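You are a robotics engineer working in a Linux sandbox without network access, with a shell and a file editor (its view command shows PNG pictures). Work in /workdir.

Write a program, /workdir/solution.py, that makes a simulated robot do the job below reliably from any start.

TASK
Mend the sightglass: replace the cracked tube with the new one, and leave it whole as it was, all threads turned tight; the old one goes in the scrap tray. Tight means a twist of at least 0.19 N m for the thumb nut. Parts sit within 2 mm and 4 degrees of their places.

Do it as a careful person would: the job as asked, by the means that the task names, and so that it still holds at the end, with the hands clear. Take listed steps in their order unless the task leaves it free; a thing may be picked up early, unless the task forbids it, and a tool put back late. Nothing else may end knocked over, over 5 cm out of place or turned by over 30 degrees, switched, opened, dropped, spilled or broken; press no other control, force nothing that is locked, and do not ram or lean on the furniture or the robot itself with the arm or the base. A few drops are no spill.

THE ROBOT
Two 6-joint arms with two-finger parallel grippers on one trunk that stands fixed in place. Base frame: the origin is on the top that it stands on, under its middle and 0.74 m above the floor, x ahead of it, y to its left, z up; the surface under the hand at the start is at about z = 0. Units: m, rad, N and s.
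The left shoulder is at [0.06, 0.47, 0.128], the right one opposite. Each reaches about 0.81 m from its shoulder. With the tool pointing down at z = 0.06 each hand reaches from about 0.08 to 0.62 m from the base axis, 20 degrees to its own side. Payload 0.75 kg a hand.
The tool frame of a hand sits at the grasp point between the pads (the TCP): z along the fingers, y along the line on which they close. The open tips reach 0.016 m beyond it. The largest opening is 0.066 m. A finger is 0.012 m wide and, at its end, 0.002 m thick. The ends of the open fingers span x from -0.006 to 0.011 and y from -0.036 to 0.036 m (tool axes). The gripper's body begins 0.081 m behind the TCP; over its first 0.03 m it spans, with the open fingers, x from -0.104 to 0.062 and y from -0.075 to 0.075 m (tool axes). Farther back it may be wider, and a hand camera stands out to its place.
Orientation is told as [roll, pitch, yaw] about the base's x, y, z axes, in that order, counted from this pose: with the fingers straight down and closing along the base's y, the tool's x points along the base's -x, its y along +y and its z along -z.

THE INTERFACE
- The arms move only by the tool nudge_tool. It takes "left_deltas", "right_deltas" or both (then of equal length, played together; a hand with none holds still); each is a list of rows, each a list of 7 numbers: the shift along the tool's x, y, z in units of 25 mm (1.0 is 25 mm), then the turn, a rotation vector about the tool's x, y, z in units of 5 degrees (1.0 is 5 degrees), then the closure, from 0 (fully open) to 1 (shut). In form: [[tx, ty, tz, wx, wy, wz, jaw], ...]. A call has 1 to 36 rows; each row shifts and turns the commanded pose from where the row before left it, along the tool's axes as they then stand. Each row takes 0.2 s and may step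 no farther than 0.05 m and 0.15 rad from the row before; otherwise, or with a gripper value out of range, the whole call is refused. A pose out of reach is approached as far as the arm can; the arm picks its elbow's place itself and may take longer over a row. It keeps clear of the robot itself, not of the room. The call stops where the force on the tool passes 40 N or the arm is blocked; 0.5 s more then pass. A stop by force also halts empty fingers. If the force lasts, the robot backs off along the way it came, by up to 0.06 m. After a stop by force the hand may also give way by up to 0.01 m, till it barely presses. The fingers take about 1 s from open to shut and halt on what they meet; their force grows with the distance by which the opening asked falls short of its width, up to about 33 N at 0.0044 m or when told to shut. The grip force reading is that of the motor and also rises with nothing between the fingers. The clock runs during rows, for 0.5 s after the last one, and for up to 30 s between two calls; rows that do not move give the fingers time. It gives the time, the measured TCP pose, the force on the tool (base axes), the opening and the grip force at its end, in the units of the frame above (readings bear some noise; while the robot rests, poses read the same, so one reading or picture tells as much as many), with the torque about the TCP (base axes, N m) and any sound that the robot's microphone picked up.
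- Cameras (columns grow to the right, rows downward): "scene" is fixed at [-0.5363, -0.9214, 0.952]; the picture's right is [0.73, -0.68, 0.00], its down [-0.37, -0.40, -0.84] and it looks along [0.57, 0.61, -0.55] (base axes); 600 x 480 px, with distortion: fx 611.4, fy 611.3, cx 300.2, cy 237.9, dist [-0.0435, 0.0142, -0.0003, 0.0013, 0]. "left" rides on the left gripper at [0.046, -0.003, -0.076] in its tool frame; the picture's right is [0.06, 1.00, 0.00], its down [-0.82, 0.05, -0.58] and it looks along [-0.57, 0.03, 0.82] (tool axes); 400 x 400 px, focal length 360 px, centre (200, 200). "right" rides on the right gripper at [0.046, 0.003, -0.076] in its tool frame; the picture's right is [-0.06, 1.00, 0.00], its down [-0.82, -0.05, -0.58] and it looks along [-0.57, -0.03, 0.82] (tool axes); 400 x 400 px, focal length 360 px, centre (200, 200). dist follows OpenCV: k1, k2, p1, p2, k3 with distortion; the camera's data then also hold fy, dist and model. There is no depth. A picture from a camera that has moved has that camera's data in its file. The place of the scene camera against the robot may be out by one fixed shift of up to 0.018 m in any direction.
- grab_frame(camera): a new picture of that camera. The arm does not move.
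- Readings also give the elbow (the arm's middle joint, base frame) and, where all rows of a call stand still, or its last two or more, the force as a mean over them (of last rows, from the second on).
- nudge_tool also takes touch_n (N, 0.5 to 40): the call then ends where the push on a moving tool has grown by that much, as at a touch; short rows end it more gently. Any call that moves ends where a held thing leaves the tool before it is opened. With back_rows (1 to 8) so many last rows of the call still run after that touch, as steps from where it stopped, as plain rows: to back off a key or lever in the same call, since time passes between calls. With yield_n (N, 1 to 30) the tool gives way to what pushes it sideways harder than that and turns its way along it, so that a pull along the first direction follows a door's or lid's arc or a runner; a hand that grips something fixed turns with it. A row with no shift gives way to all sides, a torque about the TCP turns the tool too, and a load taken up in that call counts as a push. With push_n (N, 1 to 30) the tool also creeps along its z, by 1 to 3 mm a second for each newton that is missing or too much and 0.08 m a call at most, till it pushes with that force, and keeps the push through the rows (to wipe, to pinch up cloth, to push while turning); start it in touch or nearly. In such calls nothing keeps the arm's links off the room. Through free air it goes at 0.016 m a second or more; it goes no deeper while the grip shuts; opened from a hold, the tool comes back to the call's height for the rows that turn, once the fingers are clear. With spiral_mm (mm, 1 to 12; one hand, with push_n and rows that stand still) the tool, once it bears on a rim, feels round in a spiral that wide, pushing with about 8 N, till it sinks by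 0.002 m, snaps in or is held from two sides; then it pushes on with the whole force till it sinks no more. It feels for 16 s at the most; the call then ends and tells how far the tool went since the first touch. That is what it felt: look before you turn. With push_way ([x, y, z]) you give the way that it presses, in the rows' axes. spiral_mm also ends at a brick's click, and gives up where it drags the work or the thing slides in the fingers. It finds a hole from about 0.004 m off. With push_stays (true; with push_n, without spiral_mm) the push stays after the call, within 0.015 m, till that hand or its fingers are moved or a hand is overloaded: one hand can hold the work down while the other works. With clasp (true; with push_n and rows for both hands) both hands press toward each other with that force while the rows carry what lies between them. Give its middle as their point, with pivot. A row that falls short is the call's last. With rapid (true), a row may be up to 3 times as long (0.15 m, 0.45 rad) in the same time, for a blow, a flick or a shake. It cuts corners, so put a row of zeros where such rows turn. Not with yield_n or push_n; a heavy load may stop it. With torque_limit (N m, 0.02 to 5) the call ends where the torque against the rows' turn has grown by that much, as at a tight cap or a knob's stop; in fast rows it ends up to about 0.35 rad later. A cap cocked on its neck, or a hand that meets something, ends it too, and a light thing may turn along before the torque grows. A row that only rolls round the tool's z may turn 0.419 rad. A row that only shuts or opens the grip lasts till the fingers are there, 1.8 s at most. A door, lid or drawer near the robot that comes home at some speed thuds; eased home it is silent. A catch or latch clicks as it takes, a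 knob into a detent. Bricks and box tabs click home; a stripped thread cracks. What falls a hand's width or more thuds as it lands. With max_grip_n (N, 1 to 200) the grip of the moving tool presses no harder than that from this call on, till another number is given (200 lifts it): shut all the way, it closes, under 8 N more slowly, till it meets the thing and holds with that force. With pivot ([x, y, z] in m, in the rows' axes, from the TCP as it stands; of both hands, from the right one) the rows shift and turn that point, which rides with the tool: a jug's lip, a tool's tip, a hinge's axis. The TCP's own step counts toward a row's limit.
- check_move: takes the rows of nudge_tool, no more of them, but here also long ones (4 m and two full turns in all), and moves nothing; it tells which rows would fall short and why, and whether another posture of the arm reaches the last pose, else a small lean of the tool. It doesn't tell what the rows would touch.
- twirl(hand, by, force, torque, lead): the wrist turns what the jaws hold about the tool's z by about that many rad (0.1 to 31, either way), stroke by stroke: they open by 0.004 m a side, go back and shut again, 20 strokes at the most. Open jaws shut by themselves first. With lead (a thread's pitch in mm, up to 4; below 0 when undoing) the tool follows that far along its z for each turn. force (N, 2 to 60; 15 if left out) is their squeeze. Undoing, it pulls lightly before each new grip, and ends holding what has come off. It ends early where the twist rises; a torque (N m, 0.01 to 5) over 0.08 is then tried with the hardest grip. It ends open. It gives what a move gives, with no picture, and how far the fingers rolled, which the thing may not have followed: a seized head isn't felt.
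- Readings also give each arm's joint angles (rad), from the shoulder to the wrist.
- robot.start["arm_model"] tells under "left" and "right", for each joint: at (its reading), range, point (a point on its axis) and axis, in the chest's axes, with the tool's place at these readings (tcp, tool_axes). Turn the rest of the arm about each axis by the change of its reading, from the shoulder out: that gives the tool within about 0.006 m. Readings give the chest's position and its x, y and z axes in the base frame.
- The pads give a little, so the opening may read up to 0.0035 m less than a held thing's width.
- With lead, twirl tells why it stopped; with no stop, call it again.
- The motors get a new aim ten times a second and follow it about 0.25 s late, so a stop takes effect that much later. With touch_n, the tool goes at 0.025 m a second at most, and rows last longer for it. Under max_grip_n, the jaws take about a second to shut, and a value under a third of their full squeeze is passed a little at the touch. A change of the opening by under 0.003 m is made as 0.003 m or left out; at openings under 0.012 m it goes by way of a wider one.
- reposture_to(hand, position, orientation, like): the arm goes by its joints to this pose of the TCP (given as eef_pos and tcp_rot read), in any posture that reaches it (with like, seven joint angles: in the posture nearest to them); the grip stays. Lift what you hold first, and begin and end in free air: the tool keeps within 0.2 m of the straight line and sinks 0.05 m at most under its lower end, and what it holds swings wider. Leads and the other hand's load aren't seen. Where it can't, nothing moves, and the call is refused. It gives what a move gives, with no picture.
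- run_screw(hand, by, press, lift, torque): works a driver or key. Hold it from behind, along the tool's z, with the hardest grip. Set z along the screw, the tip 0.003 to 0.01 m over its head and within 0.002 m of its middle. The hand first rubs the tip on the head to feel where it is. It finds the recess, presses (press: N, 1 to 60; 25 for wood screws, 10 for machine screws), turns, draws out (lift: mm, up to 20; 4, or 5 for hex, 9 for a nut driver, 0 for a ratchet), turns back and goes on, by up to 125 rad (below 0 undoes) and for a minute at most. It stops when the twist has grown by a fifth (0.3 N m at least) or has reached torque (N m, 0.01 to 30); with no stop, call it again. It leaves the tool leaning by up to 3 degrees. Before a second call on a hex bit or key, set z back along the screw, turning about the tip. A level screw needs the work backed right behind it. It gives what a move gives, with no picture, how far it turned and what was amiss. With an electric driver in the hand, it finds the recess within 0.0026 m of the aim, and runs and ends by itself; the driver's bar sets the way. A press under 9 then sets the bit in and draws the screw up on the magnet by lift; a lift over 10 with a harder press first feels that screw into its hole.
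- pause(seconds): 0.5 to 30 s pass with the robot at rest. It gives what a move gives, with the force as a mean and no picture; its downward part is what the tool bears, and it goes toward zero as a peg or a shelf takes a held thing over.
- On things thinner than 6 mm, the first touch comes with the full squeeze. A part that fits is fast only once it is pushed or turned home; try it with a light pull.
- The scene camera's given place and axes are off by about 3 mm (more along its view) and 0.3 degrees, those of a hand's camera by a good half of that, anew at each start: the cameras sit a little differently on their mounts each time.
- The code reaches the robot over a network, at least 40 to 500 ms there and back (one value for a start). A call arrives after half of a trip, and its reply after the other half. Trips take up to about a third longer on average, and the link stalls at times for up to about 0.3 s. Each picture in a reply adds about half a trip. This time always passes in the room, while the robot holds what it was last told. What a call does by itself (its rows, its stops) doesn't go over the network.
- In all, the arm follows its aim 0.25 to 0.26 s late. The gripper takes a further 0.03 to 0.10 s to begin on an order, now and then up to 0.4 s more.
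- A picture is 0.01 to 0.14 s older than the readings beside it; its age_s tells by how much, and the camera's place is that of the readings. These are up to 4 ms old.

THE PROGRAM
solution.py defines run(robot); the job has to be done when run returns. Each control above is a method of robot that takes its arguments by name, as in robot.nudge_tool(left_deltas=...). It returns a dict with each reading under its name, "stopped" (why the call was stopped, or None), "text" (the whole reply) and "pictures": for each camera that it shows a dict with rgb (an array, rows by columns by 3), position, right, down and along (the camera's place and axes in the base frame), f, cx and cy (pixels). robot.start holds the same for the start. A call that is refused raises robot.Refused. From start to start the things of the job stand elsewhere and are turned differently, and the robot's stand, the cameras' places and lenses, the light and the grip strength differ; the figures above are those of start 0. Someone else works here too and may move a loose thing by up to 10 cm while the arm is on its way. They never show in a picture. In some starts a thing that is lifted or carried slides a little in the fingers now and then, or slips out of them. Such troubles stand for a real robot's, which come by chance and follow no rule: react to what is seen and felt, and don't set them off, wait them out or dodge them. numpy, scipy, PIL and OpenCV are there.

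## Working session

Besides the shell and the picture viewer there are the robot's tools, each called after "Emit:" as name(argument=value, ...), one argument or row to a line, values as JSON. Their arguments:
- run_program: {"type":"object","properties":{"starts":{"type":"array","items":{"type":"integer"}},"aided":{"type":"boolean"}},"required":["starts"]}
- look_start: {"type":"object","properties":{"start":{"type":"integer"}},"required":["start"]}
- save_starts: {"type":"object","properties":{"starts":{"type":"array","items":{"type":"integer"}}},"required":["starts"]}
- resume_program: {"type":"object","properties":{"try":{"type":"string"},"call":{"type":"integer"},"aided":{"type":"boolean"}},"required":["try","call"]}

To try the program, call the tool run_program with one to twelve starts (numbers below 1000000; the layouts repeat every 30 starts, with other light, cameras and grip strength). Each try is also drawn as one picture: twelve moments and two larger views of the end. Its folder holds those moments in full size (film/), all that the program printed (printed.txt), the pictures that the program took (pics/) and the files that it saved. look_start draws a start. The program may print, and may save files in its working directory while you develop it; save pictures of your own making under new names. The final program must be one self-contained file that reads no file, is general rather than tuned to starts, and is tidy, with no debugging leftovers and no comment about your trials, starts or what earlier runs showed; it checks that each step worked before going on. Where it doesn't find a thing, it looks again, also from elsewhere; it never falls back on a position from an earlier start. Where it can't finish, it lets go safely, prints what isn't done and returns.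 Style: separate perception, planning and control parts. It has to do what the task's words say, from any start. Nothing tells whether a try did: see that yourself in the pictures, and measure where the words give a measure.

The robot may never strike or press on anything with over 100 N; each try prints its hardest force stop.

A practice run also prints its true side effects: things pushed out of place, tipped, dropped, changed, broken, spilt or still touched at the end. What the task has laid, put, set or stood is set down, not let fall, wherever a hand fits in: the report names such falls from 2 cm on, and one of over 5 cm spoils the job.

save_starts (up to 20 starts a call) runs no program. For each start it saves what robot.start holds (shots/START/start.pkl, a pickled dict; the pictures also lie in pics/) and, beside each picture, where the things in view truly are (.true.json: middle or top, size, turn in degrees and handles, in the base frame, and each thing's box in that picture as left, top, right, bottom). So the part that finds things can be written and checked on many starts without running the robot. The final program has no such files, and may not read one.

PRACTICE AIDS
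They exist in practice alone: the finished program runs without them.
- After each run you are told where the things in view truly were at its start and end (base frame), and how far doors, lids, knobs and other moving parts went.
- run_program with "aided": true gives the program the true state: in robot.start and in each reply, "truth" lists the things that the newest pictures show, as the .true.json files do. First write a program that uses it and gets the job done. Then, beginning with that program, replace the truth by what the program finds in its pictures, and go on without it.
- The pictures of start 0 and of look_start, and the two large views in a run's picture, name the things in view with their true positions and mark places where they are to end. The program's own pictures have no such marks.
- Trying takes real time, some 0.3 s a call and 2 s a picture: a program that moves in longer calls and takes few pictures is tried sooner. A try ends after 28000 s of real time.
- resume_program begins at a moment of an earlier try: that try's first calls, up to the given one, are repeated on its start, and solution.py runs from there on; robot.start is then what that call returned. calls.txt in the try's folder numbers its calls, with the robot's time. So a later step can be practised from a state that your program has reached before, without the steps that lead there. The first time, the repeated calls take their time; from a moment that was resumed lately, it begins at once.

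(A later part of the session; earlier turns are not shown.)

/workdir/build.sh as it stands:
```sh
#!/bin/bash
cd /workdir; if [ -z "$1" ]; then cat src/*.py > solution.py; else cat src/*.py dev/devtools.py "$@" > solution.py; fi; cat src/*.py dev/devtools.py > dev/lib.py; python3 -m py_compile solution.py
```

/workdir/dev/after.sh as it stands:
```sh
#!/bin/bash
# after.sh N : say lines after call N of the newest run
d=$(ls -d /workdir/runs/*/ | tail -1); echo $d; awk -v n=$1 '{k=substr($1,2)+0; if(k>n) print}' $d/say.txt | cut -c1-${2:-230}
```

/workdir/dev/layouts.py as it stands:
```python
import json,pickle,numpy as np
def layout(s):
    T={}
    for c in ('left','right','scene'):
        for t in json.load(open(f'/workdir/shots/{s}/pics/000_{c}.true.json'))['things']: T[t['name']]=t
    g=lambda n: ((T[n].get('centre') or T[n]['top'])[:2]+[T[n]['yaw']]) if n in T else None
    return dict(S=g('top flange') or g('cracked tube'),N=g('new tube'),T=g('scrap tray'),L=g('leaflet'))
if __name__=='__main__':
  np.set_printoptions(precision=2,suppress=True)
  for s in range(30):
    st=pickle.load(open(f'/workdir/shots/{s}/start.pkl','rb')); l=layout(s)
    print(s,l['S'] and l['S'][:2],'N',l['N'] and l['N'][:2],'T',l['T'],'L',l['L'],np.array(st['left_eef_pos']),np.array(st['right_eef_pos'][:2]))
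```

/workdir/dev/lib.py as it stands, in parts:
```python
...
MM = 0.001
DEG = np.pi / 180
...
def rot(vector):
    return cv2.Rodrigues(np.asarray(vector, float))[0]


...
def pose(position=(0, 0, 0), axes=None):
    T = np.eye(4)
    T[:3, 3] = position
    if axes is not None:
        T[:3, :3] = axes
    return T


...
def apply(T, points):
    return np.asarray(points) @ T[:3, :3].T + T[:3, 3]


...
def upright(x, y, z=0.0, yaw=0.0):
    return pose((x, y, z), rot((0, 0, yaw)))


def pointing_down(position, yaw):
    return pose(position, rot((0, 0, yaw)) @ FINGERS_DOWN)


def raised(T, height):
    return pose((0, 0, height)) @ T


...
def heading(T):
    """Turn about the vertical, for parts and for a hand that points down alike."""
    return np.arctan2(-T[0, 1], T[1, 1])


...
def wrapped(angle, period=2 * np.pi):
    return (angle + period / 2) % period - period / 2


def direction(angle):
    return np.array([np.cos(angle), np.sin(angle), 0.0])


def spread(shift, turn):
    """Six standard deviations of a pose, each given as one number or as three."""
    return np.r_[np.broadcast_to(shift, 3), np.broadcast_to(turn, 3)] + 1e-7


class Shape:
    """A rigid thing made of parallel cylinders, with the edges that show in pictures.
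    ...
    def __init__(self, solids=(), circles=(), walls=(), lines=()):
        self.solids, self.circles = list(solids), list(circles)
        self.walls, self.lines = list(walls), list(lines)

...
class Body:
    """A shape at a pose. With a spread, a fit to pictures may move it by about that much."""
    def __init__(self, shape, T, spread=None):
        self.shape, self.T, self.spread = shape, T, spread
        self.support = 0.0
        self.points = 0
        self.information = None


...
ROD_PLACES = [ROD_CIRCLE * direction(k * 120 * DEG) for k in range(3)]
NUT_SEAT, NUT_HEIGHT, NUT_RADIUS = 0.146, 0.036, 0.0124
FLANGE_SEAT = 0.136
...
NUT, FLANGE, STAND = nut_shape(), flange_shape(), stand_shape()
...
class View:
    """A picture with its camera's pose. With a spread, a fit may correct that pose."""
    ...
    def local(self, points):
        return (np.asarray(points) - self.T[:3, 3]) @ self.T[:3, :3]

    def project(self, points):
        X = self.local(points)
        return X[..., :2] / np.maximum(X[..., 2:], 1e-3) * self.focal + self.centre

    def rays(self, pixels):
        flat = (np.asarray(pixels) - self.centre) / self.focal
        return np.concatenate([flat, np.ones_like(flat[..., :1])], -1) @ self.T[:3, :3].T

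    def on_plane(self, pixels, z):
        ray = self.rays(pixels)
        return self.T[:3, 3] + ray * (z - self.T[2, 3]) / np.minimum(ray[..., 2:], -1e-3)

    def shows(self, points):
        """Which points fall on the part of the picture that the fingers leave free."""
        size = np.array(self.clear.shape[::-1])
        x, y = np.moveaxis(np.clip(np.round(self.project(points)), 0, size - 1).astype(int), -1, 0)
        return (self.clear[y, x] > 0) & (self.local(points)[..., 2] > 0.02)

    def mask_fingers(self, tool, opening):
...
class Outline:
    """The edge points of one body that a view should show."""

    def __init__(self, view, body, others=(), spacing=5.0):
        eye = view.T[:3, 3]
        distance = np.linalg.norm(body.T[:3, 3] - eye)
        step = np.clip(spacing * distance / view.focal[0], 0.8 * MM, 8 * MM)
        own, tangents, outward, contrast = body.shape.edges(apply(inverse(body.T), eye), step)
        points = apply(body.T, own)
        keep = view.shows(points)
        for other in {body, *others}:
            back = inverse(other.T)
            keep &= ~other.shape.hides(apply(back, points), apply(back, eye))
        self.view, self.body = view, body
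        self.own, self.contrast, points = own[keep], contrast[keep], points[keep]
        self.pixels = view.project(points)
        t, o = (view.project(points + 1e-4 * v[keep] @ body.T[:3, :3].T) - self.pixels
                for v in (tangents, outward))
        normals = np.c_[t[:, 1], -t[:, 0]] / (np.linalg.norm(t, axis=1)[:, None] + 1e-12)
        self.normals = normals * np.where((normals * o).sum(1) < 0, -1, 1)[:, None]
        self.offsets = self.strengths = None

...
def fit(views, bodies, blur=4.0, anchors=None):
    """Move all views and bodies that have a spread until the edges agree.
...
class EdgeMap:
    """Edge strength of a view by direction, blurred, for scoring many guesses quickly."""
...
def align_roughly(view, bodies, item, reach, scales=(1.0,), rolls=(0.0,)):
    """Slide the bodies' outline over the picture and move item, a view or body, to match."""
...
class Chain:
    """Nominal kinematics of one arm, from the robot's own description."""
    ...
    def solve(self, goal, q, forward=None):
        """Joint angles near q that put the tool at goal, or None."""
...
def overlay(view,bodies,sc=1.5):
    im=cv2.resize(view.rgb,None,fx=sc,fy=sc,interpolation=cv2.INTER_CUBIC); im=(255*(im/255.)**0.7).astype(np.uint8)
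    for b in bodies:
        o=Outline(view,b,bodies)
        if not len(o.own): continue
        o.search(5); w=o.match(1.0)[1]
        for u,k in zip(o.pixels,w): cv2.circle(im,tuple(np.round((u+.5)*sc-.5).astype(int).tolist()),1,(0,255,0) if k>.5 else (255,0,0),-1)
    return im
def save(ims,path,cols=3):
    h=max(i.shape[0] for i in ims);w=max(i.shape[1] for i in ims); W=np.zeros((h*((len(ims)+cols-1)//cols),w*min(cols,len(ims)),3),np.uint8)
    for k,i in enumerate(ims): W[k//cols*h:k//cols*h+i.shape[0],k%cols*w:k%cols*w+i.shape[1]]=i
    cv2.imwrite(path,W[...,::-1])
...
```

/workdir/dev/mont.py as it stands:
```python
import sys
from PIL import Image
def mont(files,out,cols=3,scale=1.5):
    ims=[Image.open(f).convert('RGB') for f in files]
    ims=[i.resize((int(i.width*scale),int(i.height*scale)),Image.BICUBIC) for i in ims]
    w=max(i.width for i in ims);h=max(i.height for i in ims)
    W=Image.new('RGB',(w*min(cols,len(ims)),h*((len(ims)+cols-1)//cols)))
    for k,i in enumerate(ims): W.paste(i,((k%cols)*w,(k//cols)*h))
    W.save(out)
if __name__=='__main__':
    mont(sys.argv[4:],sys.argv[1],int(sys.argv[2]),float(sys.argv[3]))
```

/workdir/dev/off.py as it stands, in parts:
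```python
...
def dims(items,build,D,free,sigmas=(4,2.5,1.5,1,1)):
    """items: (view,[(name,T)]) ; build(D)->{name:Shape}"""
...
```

```bash
cd /workdir && dev/after.sh 12 300
```

```text
/workdir/runs/024_start2/
[58] over [ 0.01  0.34 11.52  3.66 -0.82] j6 2.84 0.0245 [3.1, -7.0, -0.5] [0.2, 0.12, -0.04]  [([0.214, 0.11, 0.181], 32.0, 0)] []
[68]   press [-0.04  0.56 -0.19 -1.46  0.66] j6 2.84 0.0245 [1.9, 0.3, 17.9] [0.42, 0.55, 0.04]  [([0.214, 0.11, 0.17], 32.0, 0)] []
[69] relaxed [-0.04  0.57 -0.09 -1.46  0.66] j6 2.84 0.0245 [0.5, -0.7, 8.4] [0.36, 0.33, 0.03]  [([0.214, 0.11, 0.17], 32.0, 0)] []
[71] turned [-0.88  0.75 -1.1  -2.44  2.81] j6 -2.83 0.0245 [0.4, 0.0, 2.6] [0.08, 0.17, 0.01]  [([0.214, 0.11, 0.169], 66.0, 0)] []
[72] back [ 0.09 -0.64 -1.52 -8.19 -1.62] j6 2.82 0.0353 [-0.2, -0.5, 0.1] [-0.03, -0.04, 0.02]  [([0.214, 0.11, 0.169], 66.0, 0)] []
[74] turned [-0.36 -0.14 -2.33 -5.79  0.3 ] j6 -2.83 0.0245 [0.4, 0.6, -0.3] [0.25, 0.3, 0.02]  [([0.214, 0.11, 0.168], 102.0, 0)] []
[75] back [-0.   -0.74 -2.41 -7.25 -1.55] j6 2.82 0.0353 [-0.6, 1.4, -0.4] [-0.05, -0.08, -0.03]  [([0.214, 0.11, 0.168], 101.0, 0)] []
[77] turned [-0.77  0.45 -3.   -1.89  1.75] j6 -2.83 0.0245 [-1.8, 2.9, -0.2] [-0.04, 0.13, 0.07]  [([0.214, 0.11, 0.167], 138.0, 0)] []
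[78] back [ 1.78  0.14 -2.64 -3.52 -5.44] j6 2.83 0.0353 [2.6, -3.1, 1.5] [0.16, 0.08, -0.02]  [([0.214, 0.11, 0.167], 137.0, 0)] []
[80] turned [-0.57  0.15 -3.6  -1.93  1.76] j6 -2.83 0.0245 [1.6, -1.8, -0.5] [0.24, 0.24, 0.08]  [([0.214, 0.11, 0.166], 173.0, 0)] []
[81] back [ 0.59  0.95 -3.21  0.76 -3.02] j6 2.82 0.0353 [-0.7, 4.3, -3.0] [0.06, -0.07, -0.04]  [([0.214, 0.11, 0.166], 173.0, 0)] []
[83] turned [-0.96  0.85 -4.08  4.2  -0.07] j6 -2.83 0.0245 [-0.3, -1.6, 0.0] [0.09, -0.26, 0.04]  [([0.214, 0.11, 0.165], -150.0, 0)] []
[84] back [ 0.59  0.74 -3.89  2.93 -0.92] j6 2.82 0.0353 [-0.6, 1.6, -1.8] [0.07, -0.06, 0.01]  [([0.214, 0.11, 0.165], -151.0, 0)] []
[86] turned [-0.96  0.46 -4.38  4.07 -0.01] j6 -2.83 0.0245 [-2.3, 3.6, -1.0] [-0.12, -0.3, 0.08]  [([0.214, 0.11, 0.164], -114.0, 0)] []
[87] back [ 1.29  0.64 -4.    2.09 -3.  ] j6 2.82 0.0353 [2.4, -2.1, 0.8] [0.23, 0.03, -0.01]  [([0.214, 0.11, 0.164], -115.0, 0)] []
[89] turned [ 0.12  0.18 -4.2   1.22 -2.78] j6 2.49 0.0245 [0.7, -0.3, 3.2] [0.09, -0.02, -0.2] stopped in row 3 (left hand): the torque grew by the amount asked; the commanded [([0.214, 0.11, 0.164], -134.0, 0)] ['stopped in row 3 (left hand): the torque grew by the amount asked; the commanded pose
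[89] CHECKPOINT 89 
[90] more [ 0.12  0.18 -4.2   1.31 -2.78] j6 2.49 0.0245 [0.5, -2.3, 4.0] [0.27, 0.1, 0.1]  [([0.214, 0.11, 0.164], -134.0, 0)] []
[91] more [ 0.13  0.17 -4.2   0.75 -2.8 ] j6 2.48 0.0245 [-3.1, 5.2, 0.7] [-0.32, -0.26, 0.18]  [([0.214, 0.11, 0.164], -135.0, 0)] []
[92] more [ 0.13  0.16 -4.2   2.18 -3.05] j6 2.47 0.0245 [0.4, 0.1, 0.6] [-0.01, 0.08, 0.24]  [([0.214, 0.11, 0.164], -136.0, 0)] []
[93] more [ 0.14  0.15 -4.2   3.26 -3.36] j6 2.45 0.0245 [-2.3, 4.2, -0.5] [-0.34, -0.4, 0.24]  [([0.214, 0.11, 0.164], -137.0, 0)] []
[94] more [ 0.14  0.15 -4.2   3.58 -3.55] j6 2.43 0.0245 [-2.1, 2.2, -0.3] [-0.25, -0.1, 0.23]  [([0.214, 0.11, 0.164], -138.0, 0)] []
[95] more [ 0.24  0.12 -4.19  2.78 -1.66] j6 2.41 0.0245 [-3.5, 6.7, -2.6] [-0.46, -0.43, 0.25]  [([0.214, 0.11, 0.164], -139.0, 0)] []
[96] more [ 0.15  0.13 -4.21  3.97 -4.01] j6 2.39 0.0245 [-1.9, 3.1, -0.3] [-0.24, -0.08, 0.29]  [([0.214, 0.11, 0.164], -140.0, 0)] []
[97] more [ 0.25  0.09 -4.19  1.05 -1.84] j6 2.36 0.0245 [-2.7, 2.9, -0.2] [-0.15, -0.48, 0.29]  [([0.214, 0.11, 0.164], -141.0, 0)] []
[98] more [ 0.25  0.09 -4.19  2.53 -2.24] j6 2.35 0.0245 [-1.3, 2.4, 1.0] [-0.27, -0.14, 0.32]  [([0.214, 0.11, 0.164], -142.0, 0)] []
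[99] more [ 0.16  0.08 -4.2   3.71 -2.7 ] j6 2.33 0.0245 [0.4, -1.5, 1.8] [-0.01, 0.13, 0.36]  [([0.214, 0.11, 0.164], -143.0, 0)] []
[100] more [ 0.26  0.05 -4.18  2.01 -0.69] j6 2.31 0.0245 [-2.1, 3.2, 0.4] [-0.13, -0.4, 0.31]  [([0.214, 0.11, 0.164], -144.0, 0)] []
[101] more [ 0.26  0.05 -4.18  2.64 -0.94] j6 2.30 0.0245 [1.0, -0.6, 0.9] [-0.06, 0.1, 0.38]  [([0.214, 0.11, 0.164], -145.0, 0)] []
[102] more [ 0.17  0.05 -4.2   3.42 -3.47] j6 2.28 0.0245 [-0.4, -0.8, 1.4] [-0.02, 0.1, 0.38]  [([0.214, 0.11, 0.164], -146.0, 0)] []
[103] more [ 0.27  0.02 -4.19  2.87 -1.66] j6 2.25 0.0245 [-1.8, 3.8, 0.5] [-0.51, -0.34, 0.37]  [([0.214, 0.11, 0.164], -147.0, 0)] []
[104] more [ 0.27  0.02 -4.2   2.99 -2.99] j6 2.24 0.0245 [1.0, -2.1, 0.8] [-0.02, 0.03, 0.37]  [([0.214, 0.11, 0.164], -148.0, 0)] []
[105] more [ 0.27 -0.   -4.19  2.1  -2.22] j6 2.21 0.0245 [-1.7, 4.4, -0.4] [-0.47, -0.27, 0.41]  [([0.214, 0.11, 0.164], -149.0, 0)] []
[106] more [ 0.28 -0.01 -4.2   3.52 -2.82] j6 2.20 0.0245 [-0.9, 2.3, 0.1] [-0.27, -0.19, 0.44]  [([0.214, 0.11, 0.164], -150.0, 0)] []
[107] more [ 0.28 -0.11 -4.21  4.53 -4.48] j6 2.18 0.0245 [-1.2, 2.8, 0.1] [-0.27, -0.14, 0.45]  [([0.214, 0.11, 0.164], -151.0, 0)] []
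[108] more [ 0.27 -0.06 -4.17  0.48  0.27] j6 2.16 0.0245 [-0.3, -1.6, 1.1] [-0.06, -0.07, 0.42]  [([0.214, 0.11, 0.164], -152.0, 0)] []
[109] more [ 0.27 -0.06 -4.18  1.91 -0.4 ] j6 2.14 0.0245 [-2.1, 1.9, -0.9] [-0.26, -0.16, 0.51]  [([0.214, 0.11, 0.164], -153.0, 0)] []
[110] more [ 0.28 -0.07 -4.18  3.05 -1.16] j6 2.12 0.0245 [-2.4, 2.3, 0.1] [-0.29, -0.15, 0.46]  [([0.214, 0.11, 0.164], -154.0, 0)] []
[111] more [ 0.28 -0.18 -4.18  2.26 -1.36] j6 2.10 0.0245 [-0.9, -1.9, 1.0] [-0.05, -0.09, 0.5]  [([0.214, 0.11, 0.164], -155.0, 0)] []
[112] more [ 0.28 -0.18 -4.19  3.46 -2.17] j6 2.08 0.0245 [-1.0, 0.5, 0.8] [-0.27, -0.09, 0.47]  [([0.214, 0.11, 0.164], -156.0, 0)] []
[113] more [ 0.28 -0.2  -4.19  2.63 -2.4 ] j6 2.06 0.0245 [-1.4, 0.9, -0.5] [-0.24, -0.15, 0.55]  [([0.214, 0.11, 0.164], -157.0, 0)] []
[114] more [ 0.28 -0.11 -4.2   1.91 -2.6 ] j6 2.05 0.0245 [-2.0, 0.5, 0.4] [-0.27, -0.11, 0.54]  [([0.214, 0.11, 0.164], -158.0, 0)] []
[115] more [ 0.28 -0.23 -4.19  3.53 -1.6 ] j6 2.02 0.0245 [0.4, -3.4, 3.4] [-0.02, 0.08, 0.52]  [([0.214, 0.11, 0.164], -159.0, 0)] []
[116] more [ 0.28 -0.15 -4.19  1.71 -1.52] j6 2.00 0.0245 [-3.5, 3.1, -0.4] [-0.35, -0.35, 0.49]  [([0.214, 0.11, 0.164], -159.0, 0)] []
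[117] more [ 0.38 -0.26 -4.19  2.81 -2.49] j6 1.98 0.0241 [-0.4, -1.7, 1.5] [-0.06, -0.09, 0.51]  [([0.214, 0.11, 0.164], -160.0, 0)] []
[118] more [ 0.37 -0.28 -4.28  2.31 -0.96] j6 1.95 0.0245 [-0.3, 1.2, 0.8] [-0.24, -0.19, 0.35]  [([0.214, 0.11, 0.164], -160.0, 0)] []
[119] more [ 0.28 -0.39 -4.29  3.35 -2.03] j6 1.93 0.0245 [2.2, -4.7, 1.9] [0.29, 0.22, 0.32]  [([0.214, 0.11, 0.164], -160.0, 0)] []
```

```bash
cd /workdir && cat > /tmp/crop.py <<'E'
import sys; sys.path.insert(0,'/workdir/dev')
from lib import *
from layouts import layout
ims=[]
for s in range(30):
    st=pickle.load(open(f'/workdir/shots/{s}/start.pkl','rb')); l=layout(s)
    v=View(st['pictures']['scene']); u=v.project(np.r_[l['N'][:2],0.038]).astype(int)
    im=cv2.copyMakeBorder(v.rgb,50,50,50,50,0)[u[1]+50-32:u[1]+50+32,u[0]+50-32:u[0]+50+32]
    ims.append(cv2.resize(im,None,fx=2.5,fy=2.5,interpolation=cv2.INTER_CUBIC))
save(ims,'/tmp/c.png',10)
E
python3 /tmp/crop.py; python3 dev/mont.py /tmp/m.png 6 0.7 $(for s in 0 1 2 3 6 8 9 12 15 16 17 19 20 23 25 26 27 29; do echo shots/$s/pics/000_left.png; done)
```

```text
(no output)
```

View /tmp/c.png

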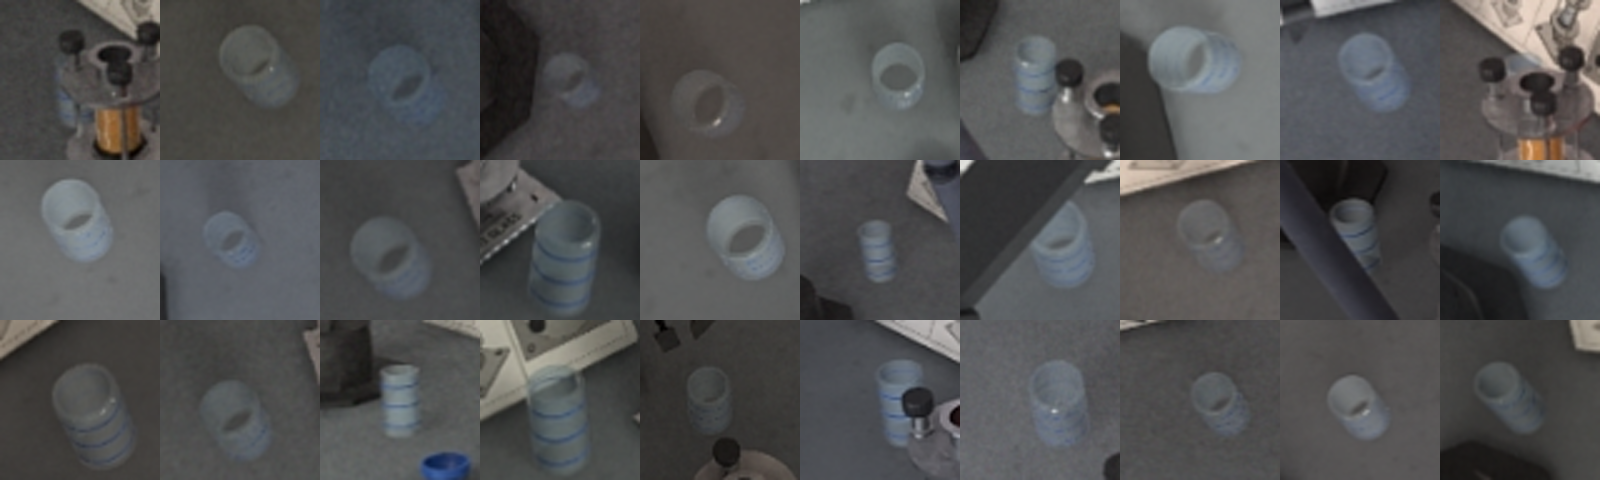

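View /tmp/m.png

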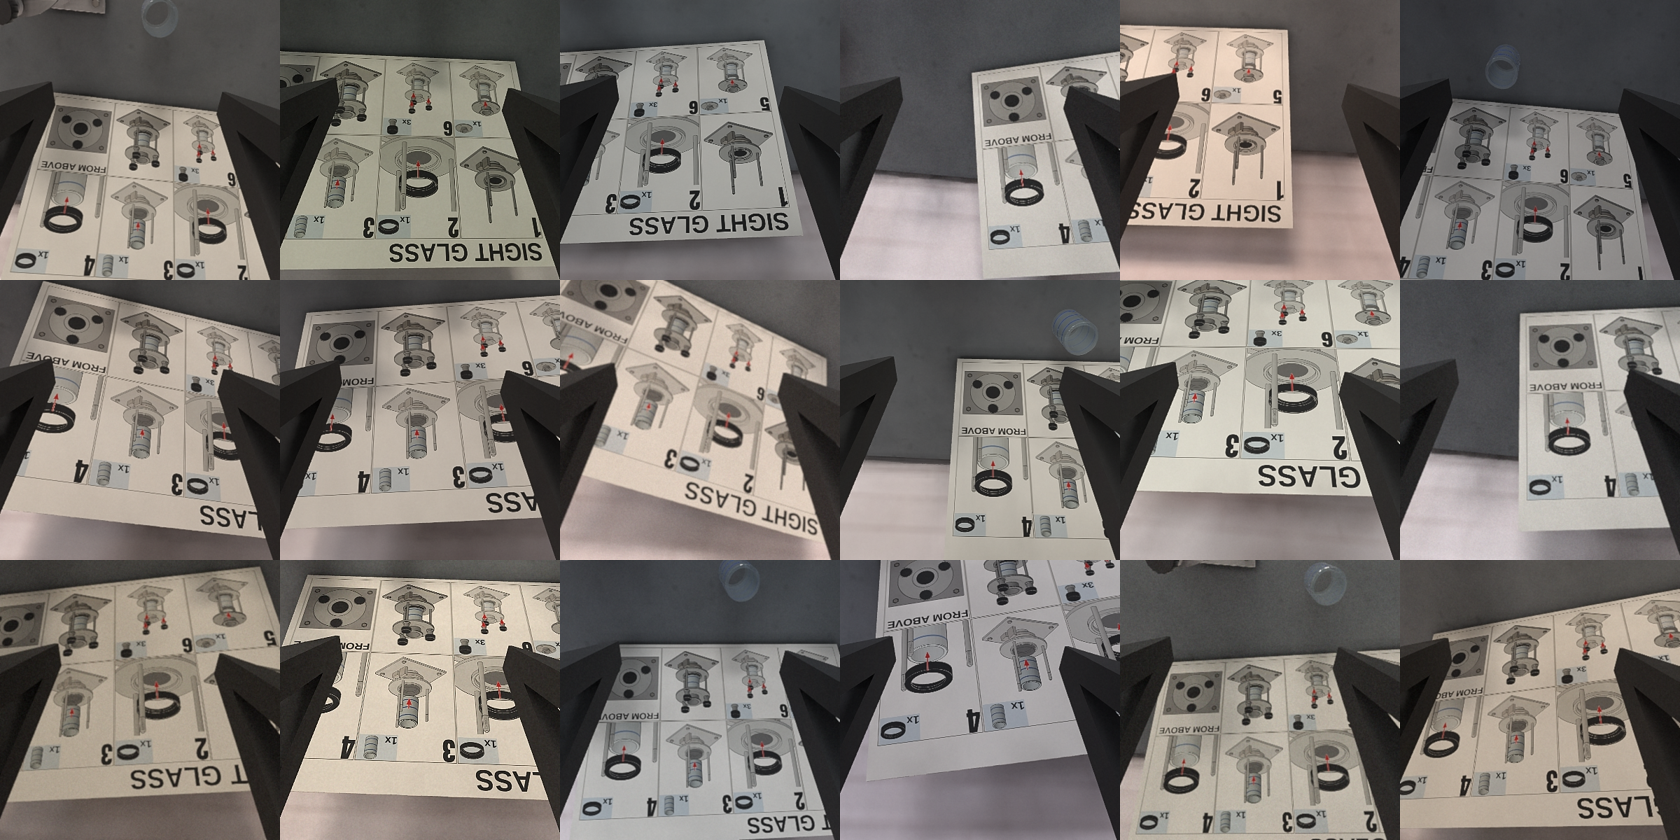

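```bash
cd /workdir && cat > /tmp/leaf.py <<'E'
import sys; sys.path.insert(0,'/workdir/dev')
from off import *
from layouts import layout
def loop(c,k=-1): return [(c[i-1],c[i],k) for i in range(len(c))]
def build(D):
    w=D['w']; L=Shape(lines=[(a,b,0) for a,b,_ in loop([(-w,D['y0'],D['z0']),(w,D['y0'],D['z0']),(w,D['y1'],D['z1']),(-w,D['y1'],D['z1'])])])
    a,b,z=D['a'],D['b'],D['zt']; r=0.012
    T=Shape(lines=[((-a+r,-b,z),(a-r,-b,z),0),((a,-b+r,z),(a,b-r,z),0),((a-r,b,z),(-a+r,b,z),0),((-a,b-r,z),(-a,-b+r,z),0)])
    return dict(L=L,T=T,S=STAND+Shape(),F=FLANGE,N=NUT)
D=dict(w=.21,y0=-.096,z0=0.002,y1=.045,z1=.265,a=.075,b=.06,zt=.04)
items=[];ims=[]
for s in range(30):
    st=pickle.load(open(f'/workdir/shots/{s}/start.pkl','rb')); l=layout(s)
    v=View(st['pictures']['scene'],spread=spread(0.012,0.3*DEG))
    S=upright(*l['S'][:2]); bl=[('S',S),('F',raised(S,FLANGE_SEAT))]+[('N',S@pose(p+(0,0,NUT_SEAT))) for p in ROD_PLACES]+[('T',upright(*l['T'][:2],0,l['T'][2]*DEG)),('L',upright(*l['L'][:2],0,l['L'][2]*DEG))]
    sh=build(D); B=[Body(sh[n],T) for n,T in bl]; T0=v.T
    align_roughly(v,B[:-1],v,20); fit([v],B[:-1],3.0,{v:T0}); v.spread=spread(0.002,0.1*DEG)
    items.append((v,bl))
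D=dims(items,build,D,['w','y0','z0','y1','z1','a','b','zt'],(8,5,4,2.5,1.5,1))
sh=build(D)
save([overlay(v,[Body(sh[n],T) for n,T in bl],1.2) for v,bl in [items[k] for k in (0,7,13,25)]],'/tmp/o.png',2)
E
python3 /tmp/leaf.py
```

```text
{'w': np.float64(210.35), 'y0': np.float64(-95.95), 'z0': np.float64(4.08), 'y1': np.float64(55.07), 'z1': np.float64(264.64), 'a': np.float64(74.59), 'b': np.float64(59.74), 'zt': np.float64(35.43)} sd [0.06 0.15 0.26 0.18 0.21 0.11 0.09 0.18] rms 0.6294814245977648 0.7208897541675182
```

View /tmp/o.png

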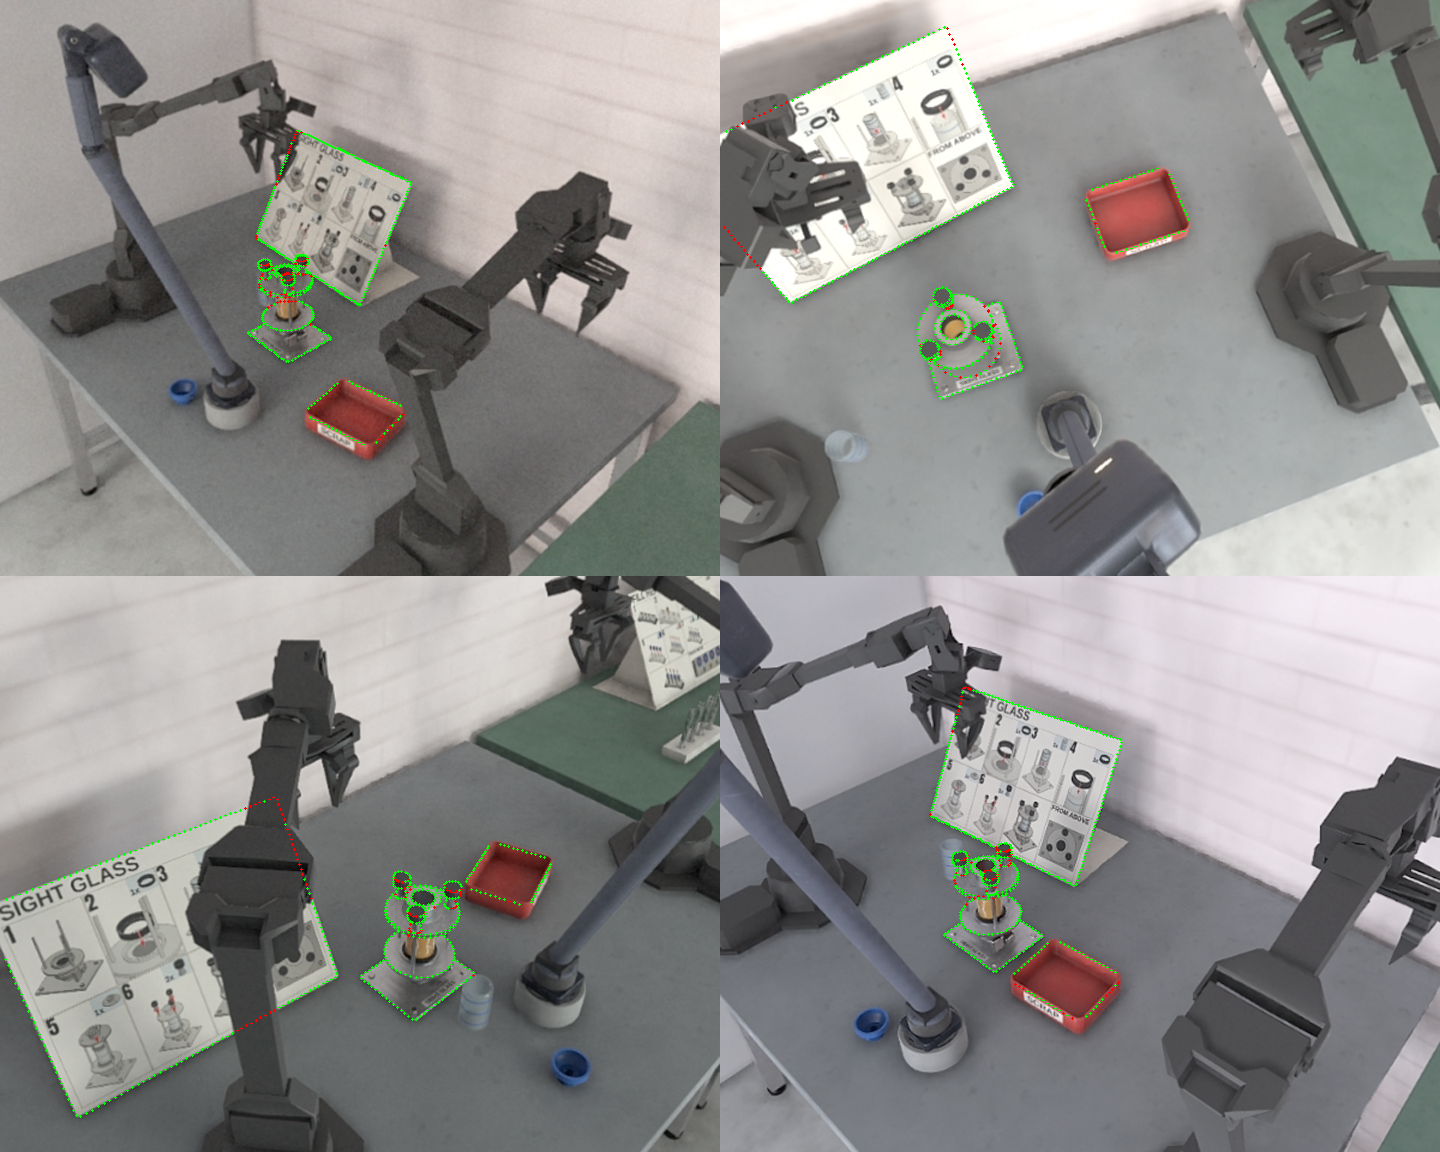

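```bash
cd /workdir && cat > src/20_parts.py <<'E'


# --------------------------------------------------------------------------------------
# The parts. Each has its origin in the middle of its foot.
# --------------------------------------------------------------------------------------

ROD_PLACES = [0.044 * direction(k * 120 * DEG) for k in range(3)]
ROD_TOP = 0.160
LOWER_SEAL_SEAT, TUBE_SEAT, UPPER_SEAL_SEAT = 0.058, 0.061, 0.129
FLANGE_SEAT, NUT_SEAT, THREAD_START = 0.136, 0.146, 0.152


def polygon(corners, contrast=0):
    return Shape(lines=[(corners[k - 1], corners[k], contrast) for k in range(len(corners))])


def rectangle(half_x, half_y, z):
    return polygon([(x * half_x, y * half_y, z) for x, y in ((1, 1), (-1, 1), (-1, -1), (1, -1))])


def nut_shape():
    r, neck, top = 0.0124, 0.0235, 0.036
    return Shape([(0, 0, 0, r, neck, top), (0, 0, 0, 0.0068, 0, neck), (0, 0, 0, 0.009, 0, 0.003)],
                 [(0, 0, r, top, 1), (0, 0, r, neck, 1), (0, 0, 0.009, 0.001, 0)],
                 [(0, 0, r, neck, top, 1), (0, 0, 0.0068, 0.003, neck, 0)])


def flange_shape():
    bore, lip, rim = 0.0173, 0.0252, 0.0539
    return Shape([(0, 0, bore, rim, 0.005, 0.011), (0, 0, bore, 0.0193, 0.011, 0.030),
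                  (0, 0, bore, lip, 0.030, 0.0337)],
                 [(0, 0, rim, 0.011, 0), (0, 0, rim, 0.005, 0), (0, 0, lip, 0.0337, 0),
                  (0, 0, bore, 0.0337, 1)]
                 + [(x, y, 0.0034, 0.011, 0) for x, y, _ in ROD_PLACES])


def stand_shape():
    rim, rod, shelf = 0.0539, 0.0029, 0.0594
    rods = Shape([(x, y, 0, rod, shelf, ROD_TOP) for x, y, _ in ROD_PLACES],
                 [(x, y, rod, ROD_TOP - 0.0003, 0) for x, y, _ in ROD_PLACES],
                 [(x, y, rod, shelf, ROD_TOP, 0) for x, y, _ in ROD_PLACES])
    return rods + rectangle(0.0601, 0.0697, 0.006) + Shape(
        [(0, 0, 0, rim, 0.0535, shelf), (0, 0, 0, 0.02, 0, 0.0535)], [(0, 0, rim, shelf, 0)])


def seal_shape(lid_up):
    hole, skirt, outer, top = 0.0179, 0.0225, 0.025, 0.011
    lid = (top - 0.003, top) if lid_up else (0, 0.003)
    return Shape([(0, 0, skirt, outer, 0, top), (0, 0, hole, outer, *lid)],
                 [(0, 0, outer, top, 1), (0, 0, outer, 0, 1), (0, 0, hole, lid[1], -1),
                  (0, 0, hole, lid[0], -1)])


def tube_shape():
    inner, outer, top = 0.0183, 0.022, 0.076
    return Shape([(0, 0, inner, outer, 0, top)],
                 [(0, 0, outer, top, 0), (0, 0, outer, 0, 0), (0, 0, inner, 0, 0)],
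                 [(0, 0, outer, 0, top, 0)])


NUT, FLANGE, STAND, TUBE = nut_shape(), flange_shape(), stand_shape(), tube_shape()
UPPER_SEAL, LOWER_SEAL = seal_shape(True), seal_shape(False)
TRAY = rectangle(0.0746, 0.0597, 0.036)
LEAFLET = polygon([(-0.21, -0.096, 0.004), (0.21, -0.096, 0.004),
                   (0.21, 0.055, 0.265), (-0.21, 0.055, 0.265)])

# The outline of one finger as its camera sees it, in tool axes, from its gripping face.
FINGER = np.array([[17.3, 23.8, -30.0], [8.2, 3.1, 16.5], [8.2, 0.0, 16.5],
                   [-1.5, 0.0, 16.5], [-21.7, 5.7, -40.0]]) * MM
FINGER_TIP = 0.0165
JAW_TRAVEL = 0.066


def finger_outlines(opening):
    return [FINGER * (1, side, 1) + (0, side * opening / 2, 0) for side in (-1, 1)]


def fingers_shape(opening):
    return Shape(lines=[(outline[k], outline[k + 1], 0)
                        for outline in finger_outlines(opening) for k in (0, 2, 3)])


def whole_glass(stand):
    """The bodies of the assembled sight glass."""
    seats = [(TUBE, (0, 0, TUBE_SEAT)), (FLANGE, (0, 0, FLANGE_SEAT))]
    seats += [(NUT, place + (0, 0, NUT_SEAT)) for place in ROD_PLACES]
    return [Body(STAND, stand)] + [Body(shape, stand @ pose(seat)) for shape, seat in seats]
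E
python3 - <<'E'
p='/workdir/src/30_perception.py'; s=open(p).read()
s=s.replace('''    def __init__(self, view, body, others=(), spacing=5.0):''','''    def __init__(self, view, body, others=(), spacing=5.0, clipped=True):''')
s=s.replace('''        keep = view.shows(points)
''','''        keep = view.shows(points) | (not clipped)
''')
s=s.replace('''    def shows(self, points):
        """Which points fall on the part of the picture that the fingers leave free."""
        size = np.array(self.clear.shape[::-1])
        x, y = np.moveaxis(np.clip(np.round(self.project(points)), 0, size - 1).astype(int), -1, 0)
        return (self.clear[y, x] > 0) & (self.local(points)[..., 2] > 0.02)
''','''    def index(self, points):
        """Row and column of each point; what is out of the picture falls on its border."""
        X = self.local(points)
        pixels = X[..., :2] / np.maximum(X[..., 2:], 1e-3) * self.focal + self.centre + 0.5
        pixels = np.clip(pixels * (X[..., 2:] > 0.02), 0, np.array(self.clear.shape[::-1]) - 1)
        return pixels[..., 1].astype(int), pixels[..., 0].astype(int)

    def shows(self, points):
        """Which points fall on the part of the picture that the fingers leave free."""
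        return self.clear[self.index(points)] > 0
''')
open(p,'w').write(s)
E
cat > src/35_finding.py <<'E'


# --------------------------------------------------------------------------------------
# Perception: searching pictures for things
# --------------------------------------------------------------------------------------

def grid(centre, reach, step):
    """Places on a level square round centre."""
    x, y = np.meshgrid(*[np.arange(-r, r + step / 2, step) for r in np.broadcast_to(reach, 2)])
    return np.c_[x.ravel(), y.ravel(), 0 * x.ravel()] + centre


def outline_scores(view, edges, bodies, places):
    """How well the edges agree with the bodies, when these are shifted to each place."""
    scores = np.zeros(len(places))
    tile = 0.3 * np.linalg.norm(places - view.T[:3, 3], axis=1).min()
    tiles = np.floor((places[:, :2] - places[:, :2].min(0)) / tile) @ (1, 1000)
    for key in np.unique(tiles):
        members = np.flatnonzero(tiles == key)
        middle = places[members].mean(0)
        if view.local(middle)[2] < 0.03:
            continue
        moved = [Body(body.shape, pose(middle) @ body.T) for body in bodies]
        outlines = [Outline(view, body, moved, spacing=7.0, clipped=False) for body in moved]
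        points = np.concatenate([apply(o.body.T, o.own) for o in outlines])
        layers = np.concatenate([edges.layers(o.normals, o.contrast) for o in outlines])
        rows, columns = view.index(points + (places[members] - middle)[:, None])
        scores[members] = (edges.maps[layers, rows, columns] * view.clear[rows, columns]).mean(1)
    return scores


def search(views, build, places, turns=(np.eye(3),), count=3, blur=1.5, apart=0.015):
    """The best few poses, from places and turns, for the bodies that build makes of a pose."""
    maps = [EdgeMap(view, blur) for view in views]
    scores = np.array([sum(outline_scores(view, edges, build(pose(axes=turn)), places)
                           for view, edges in zip(views, maps)) for turn in turns])
    best, found = scores.max(0), []
    for _ in range(count):
        k = best.argmax()
        found.append((best[k], pose(places[k], turns[scores[:, k].argmax()])))
        best[np.linalg.norm(places - places[k], axis=1) < apart] = -np.inf
    return found


def yaws(first, last, step):
    return [rot((0, 0, yaw * DEG)) for yaw in np.arange(first, last, step)]


def coloured_places(view, hues, z, count=3):
    """Where the largest patches of a strong colour lie, if they are at height z."""
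    hsv = cv2.cvtColor(cv2.GaussianBlur(view.rgb, (0, 0), 0.8), cv2.COLOR_RGB2HSV).astype(float)
    mask = ((2 * hsv[..., 0] - hues[0]) % 360 < hues[1] - hues[0]) & (hsv[..., 1] > 110)
    labels, n = ndimage.label(ndimage.binary_closing(mask & (hsv[..., 2] > 35), iterations=2))
    sizes = np.bincount(labels.ravel(), minlength=2)[1:]
    places = [view.on_plane(np.array(ndimage.center_of_mass(labels == k + 1))[::-1], z)
              for k in np.argsort(-sizes)[:10] if sizes[k] >= 8]
    return [place * (1, 1, 0) for place in places if np.hypot(*place[:2]) < 0.8][:count]
E
./build.sh /dev/null; cat > /tmp/f.py <<'E'
import sys; sys.path.insert(0,'/workdir/dev')
from lib import *
from layouts import layout
for s in range(30):
    st=pickle.load(open(f'/workdir/shots/{s}/start.pkl','rb')); l=layout(s)
    v=View(st['pictures']['scene']); t0=time.time()
    P=coloured_places(v,(18,48),0.1)
    o='%2d n%d '%(s,len(P))
    if P:
        r=search([v],whole_glass,np.concatenate([grid(p,0.05,0.004) for p in P]),yaws(0,360,10),2)
        o+='S %.2f/%.2f %s %4.0f'%(r[0][0],r[1][0],(r[0][1][:2,3]-l['S'][:2])*1e3,heading(r[0][1])/DEG)
    t1=time.time()
    r=search([v],lambda T:[Body(LEAFLET,T)],grid((0.45,0.2,0),(0.2,0.4),0.008),yaws(-150,-29,4),2,2.0,0.05)
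    o+=' | L %.2f/%.2f %s %4.0f'%(r[0][0],r[1][0],(r[0][1][:2,3]-l['L'][:2])*1e3,heading(r[0][1])/DEG-l['L'][2])
    t2=time.time()
    P=coloured_places(v,(-20,15),0.02)
    r=search([v],lambda T:[Body(TRAY,T)],grid(P[0],0.06,0.004),yaws(0,180,6),2)
    o+=' | T %.2f/%.2f %s %4.0f'%(r[0][0],r[1][0],(r[0][1][:2,3]-l['T'][:2])*1e3,wrapped(heading(r[0][1])/DEG-l['T'][2],180))
    r=search([v],lambda T:[Body(TUBE,T)],grid((0.15,0.2,0),(0.3,0.4),0.003),count=2,blur=1.0,apart=0.03)
    o+=' | N %.2f/%.2f %s'%(r[0][0],r[1][0],(r[0][1][:2,3]-l['N'][:2])*1e3)
    print(o,'%.1f %.1f %.1f'%(t1-t0,t2-t1,time.time()-t2))
E
python3 /tmp/f.py
```

```text
 0 n1 S 0.39/0.22 [-13.22  -7.31]   -0 | L 0.49/0.32 [-15. -19.]   -2 | T 0.51/0.43 [-7.25 -1.74]    0 | N 0.33/0.32 [ 80. -18.] 1.1 2.0 0.7
 1 n1 S 0.52/0.21 [  4.55 -16.23]   -0 | L 0.41/0.30 [  2. -16.]   -1 | T 0.54/0.46 [  8.49 -15.48]   -2 | N 0.53/0.48 [-321. -238.] 0.9 2.0 0.7
 2 n1 S 0.50/0.19 [-4.93 -2.93]   -0 | L 0.42/0.29 [-4. -5.]   -3 | T 0.54/0.43 [-6.65  0.11]    1 | N 0.51/0.40 [-282. -161.] 0.9 2.0 0.7
 3 n1 S 0.43/0.20 [  2.1  -11.81]   -0 | L 0.50/0.32 [  4. -15.]    1 | T 0.53/0.52 [  5.71 -10.87]    3 | N 0.41/0.40 [  3. -12.] 0.9 2.0 0.7
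 4 n1 S 0.51/0.20 [-9.98 15.69]   -0 | L 0.44/0.29 [-14.  14.]   -1 | T 0.57/0.50 [-8.89 19.03]    1 | N 0.55/0.40 [-141. -204.] 0.9 2.0 0.7
 5 n1 S 0.50/0.20 [ -1.64 -13.95]   -0 | L 0.48/0.27 [ -3. -13.]   -1 | T 0.57/0.45 [  1.58 -13.68]    0 | N 0.55/0.52 [-117.  -20.] 0.9 2.1 0.7
 6 n1 S 0.44/0.19 [-4.03  9.92]   -0 | L 0.52/0.33 [-7. 14.]    2 | T 0.53/0.40 [ 1.91 12.9 ]   -2 | N 0.42/0.37 [-1. 12.] 1.0 2.0 0.7
 7 n1 S 0.52/0.21 [13.01  0.42]   -0 | L 0.39/0.28 [13. -1.]    2 | T 0.54/0.46 [15.58  3.88]    1 | N 0.48/0.47 [ 137. -203.] 0.9 1.9 0.7
 8 n1 S 0.50/0.20 [  3.6  -11.48]   -0 | L 0.40/0.30 [ 5. -8.]    1 | T 0.54/0.33 [  2.61 -10.06]   -4 | N 0.57/0.48 [-430. -122.] 0.9 1.9 0.7
 9 n1 S 0.39/0.22 [ -9.79 -15.24]   -0 | L 0.44/0.29 [-11. -17.]   -3 | T 0.44/0.37 [ -8.91 -11.31]   -2 | N 0.36/0.33 [-306. -269.] 0.9 1.9 0.7
10 n1 S 0.51/0.21 [17.49  1.65]   -0 | L 0.32/0.27 [20.  3.]    1 | T 0.43/0.30 [18.77  6.84]   -1 | N 0.53/0.51 [-250. -188.] 0.9 1.9 0.7
11 n1 S 0.50/0.21 [ 4.67 11.89]   -0 | L 0.46/0.32 [4. 7.]   -2 | T 0.57/0.44 [ 6.94 14.45]    0 | N 0.61/0.44 [-218. -187.] 0.9 2.0 0.7
12 n1 S 0.50/0.18 [-8.27 11.43]   -0 | L 0.40/0.26 [-8. 12.]    0 | T 0.51/0.49 [-5.07 10.49]   -2 | N 0.47/0.41 [-282. -143.] 1.0 2.0 0.7
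13 n2 S 0.47/0.17 [-13.84  13.35]   -0 | L 0.39/0.26 [-12.   6.]   -2 | T 0.52/0.45 [-6.19  6.8 ]   -1 | N 0.43/0.39 [-9.  9.] 1.5 2.0 0.7
14 n1 S 0.51/0.19 [ -3.47 -16.2 ]   -0 | L 0.43/0.32 [ -1. -21.]    1 | T 0.52/0.47 [ -3.14 -19.93]    3 | N 0.56/0.44 [-234. -155.] 0.9 2.0 0.7
15 n1 S 0.35/0.23 [-22.18  -8.32]   -0 | L 0.34/0.28 [-19.  -4.]    2 | T 0.56/0.52 [-11.05  -4.53]   -2 | N 0.51/0.44 [-20.  -5.] 1.0 2.2 0.7
16 n1 S 0.52/0.21 [ -5.96 -13.42]   -0 | L 0.41/0.27 [ -4. -12.]    2 | T 0.55/0.38 [ -3.03 -11.86]    1 | N 0.48/0.38 [-429. -243.] 0.9 2.1 0.7
17 n1 S 0.48/0.20 [ 1.07 -8.24]   -0 | L 0.44/0.31 [ 5. -7.]   -2 | T 0.54/0.47 [ 7.08 -8.52]    2 | N 0.56/0.39 [-285. -205.] 0.9 2.0 0.7
18 n1 S 0.40/0.21 [-4.48  5.52]   -0 | L 0.50/0.31 [-5.  8.]    1 | T 0.45/0.40 [-2.89 11.11]   -2 | N 0.34/0.34 [-2. 10.] 1.0 1.9 0.7
19 n1 S 0.42/0.24 [ -4.61 -16.34]   -0 | L 0.44/0.27 [ -2. -16.]    1 | T 0.60/0.47 [ -3.44 -17.44]    1 | N 0.46/0.43 [ -6. -18.] 0.9 2.0 0.7
20 n2 S 0.52/0.21 [-17.09  -1.96]   -0 | L 0.34/0.24 [-18.  -4.]    2 | T 0.53/0.48 [-14.57  -1.95]   -2 | N 0.43/0.37 [-14.  -2.] 1.5 2.0 0.7
21 n1 S 0.51/0.19 [-13.67   7.34]   -0 | L 0.42/0.29 [-11.   4.]   -1 | T 0.53/0.37 [-11.86   8.28]    3 | N 0.51/0.40 [-280. -147.] 0.9 2.0 0.7
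22 n1 S 0.26/0.23 [-9.01 -7.02]   -0 | L 0.42/0.38 [-3. -2.]   -2 | T 0.49/0.45 [-6.17  3.6 ]   -3 | N 0.45/0.38 [3. 9.] 1.0 1.9 0.8
23 n1 S 0.46/0.21 [-19.15  14.42]   -0 | L 0.38/0.25 [-20.  11.]    0 | T 0.39/0.33 [-16.45  13.96]    2 | N 0.38/0.37 [115. 239.] 1.0 1.9 0.7
24 n1 S 0.47/0.21 [10.    8.23]   -0 | L 0.43/0.30 [3. 9.]    0 | T 0.52/0.51 [-5.93 18.05]   -1 | N 0.51/0.47 [-423.   15.] 0.9 1.9 0.7
25 n1 S 0.44/0.22 [ 13.52 -13.88]   -0 | L 0.49/0.32 [ 11. -15.]   -1 | T 0.52/0.46 [16.36 -7.79]    1 | N 0.41/0.35 [ 14. -17.] 1.0 1.9 0.7
26 n1 S 0.48/0.23 [  9.52 -11.59]   -0 | L 0.41/0.26 [  8. -10.]   -2 | T 0.52/0.37 [ 11.66 -10.91]   -2 | N 0.43/0.39 [-269. -199.] 0.9 2.0 0.7
27 n1 S 0.47/0.19 [ -2.77 -17.52]   -0 | L 0.48/0.29 [ -8. -20.]   -1 | T 0.53/0.40 [  0.18 -16.88]   -3 | N 0.42/0.42 [  0. -19.] 0.9 1.9 0.8
28 n1 S 0.48/0.20 [-8.51  1.9 ]   -0 | L 0.50/0.33 [-5.  4.]   -2 | T 0.55/0.51 [-7.17  1.79]   -2 | N 0.56/0.49 [-294. -211.] 1.0 2.1 0.8
29 n1 S 0.45/0.24 [ 2.43 13.9 ]   -0 | L 0.53/0.32 [-3. 15.]    0 | T 0.60/0.36 [ 3.61 14.2 ]    2 | N 0.46/0.40 [ 0. 14.] 1.0 2.1 0.7
```

```bash
cd /workdir && cat > /tmp/g.py <<'E'
import sys; sys.path.insert(0,'/workdir/dev')
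from lib import *
np.set_printoptions(precision=3)
def y0(s,u,y=0):
    st=pickle.load(open(f'/workdir/shots/{s}/start.pkl','rb')); v=View(st['pictures']['scene']); r=v.rays(np.array(u)/1.2); return v.T[:3,3]+r*(y-v.T[1,3])/r[1]
print(y0(0,(228,372)),y0(0,(160,270)),y0(0,(95,160)),y0(0,(231,412)))
print(y0(25,(213,424)),y0(25,(100,300)),y0(13,(565,384)),y0(13,(700,215)))
st=pickle.load(open(f'/workdir/shots/2/start.pkl','rb'))
ch=Chain(st['arm_model']['left'],np.array(st['chest position']))
for z in (0.02,0.08,0.14,0.19,0.25,0.33):
    ok=[];q=ch.home
    for rs in (np.arange(0.3,0.7,0.005),np.arange(0.3,0.0,-0.005)):
      q=ch.home
      for r in rs:
        q2=ch.solve(pointing_down(np.array([.06,.47,z])+r*direction(-1),-1),q)
        if q2 is None: break
        q=q2; ok.append(r)
    print(z,min(ok),max(ok))
E
python3 /tmp/g.py
```

```text
[-0.008  0.     0.089] [-0.104  0.     0.349] [-0.169  0.     0.552] [-0.012  0.    -0.006]
[0.034 0.    0.078] [-0.073  0.     0.383] [-0.018  0.     0.089] [-0.12   0.     0.429]
0.02 0.004999999999999727 0.5950000000000002
0.08 0.004999999999999727 0.5850000000000002
0.14 0.004999999999999727 0.5650000000000002
0.19 0.004999999999999727 0.5450000000000002
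0.25 0.004999999999999727 0.5100000000000002
0.33 0.03999999999999976 0.4450000000000001
```

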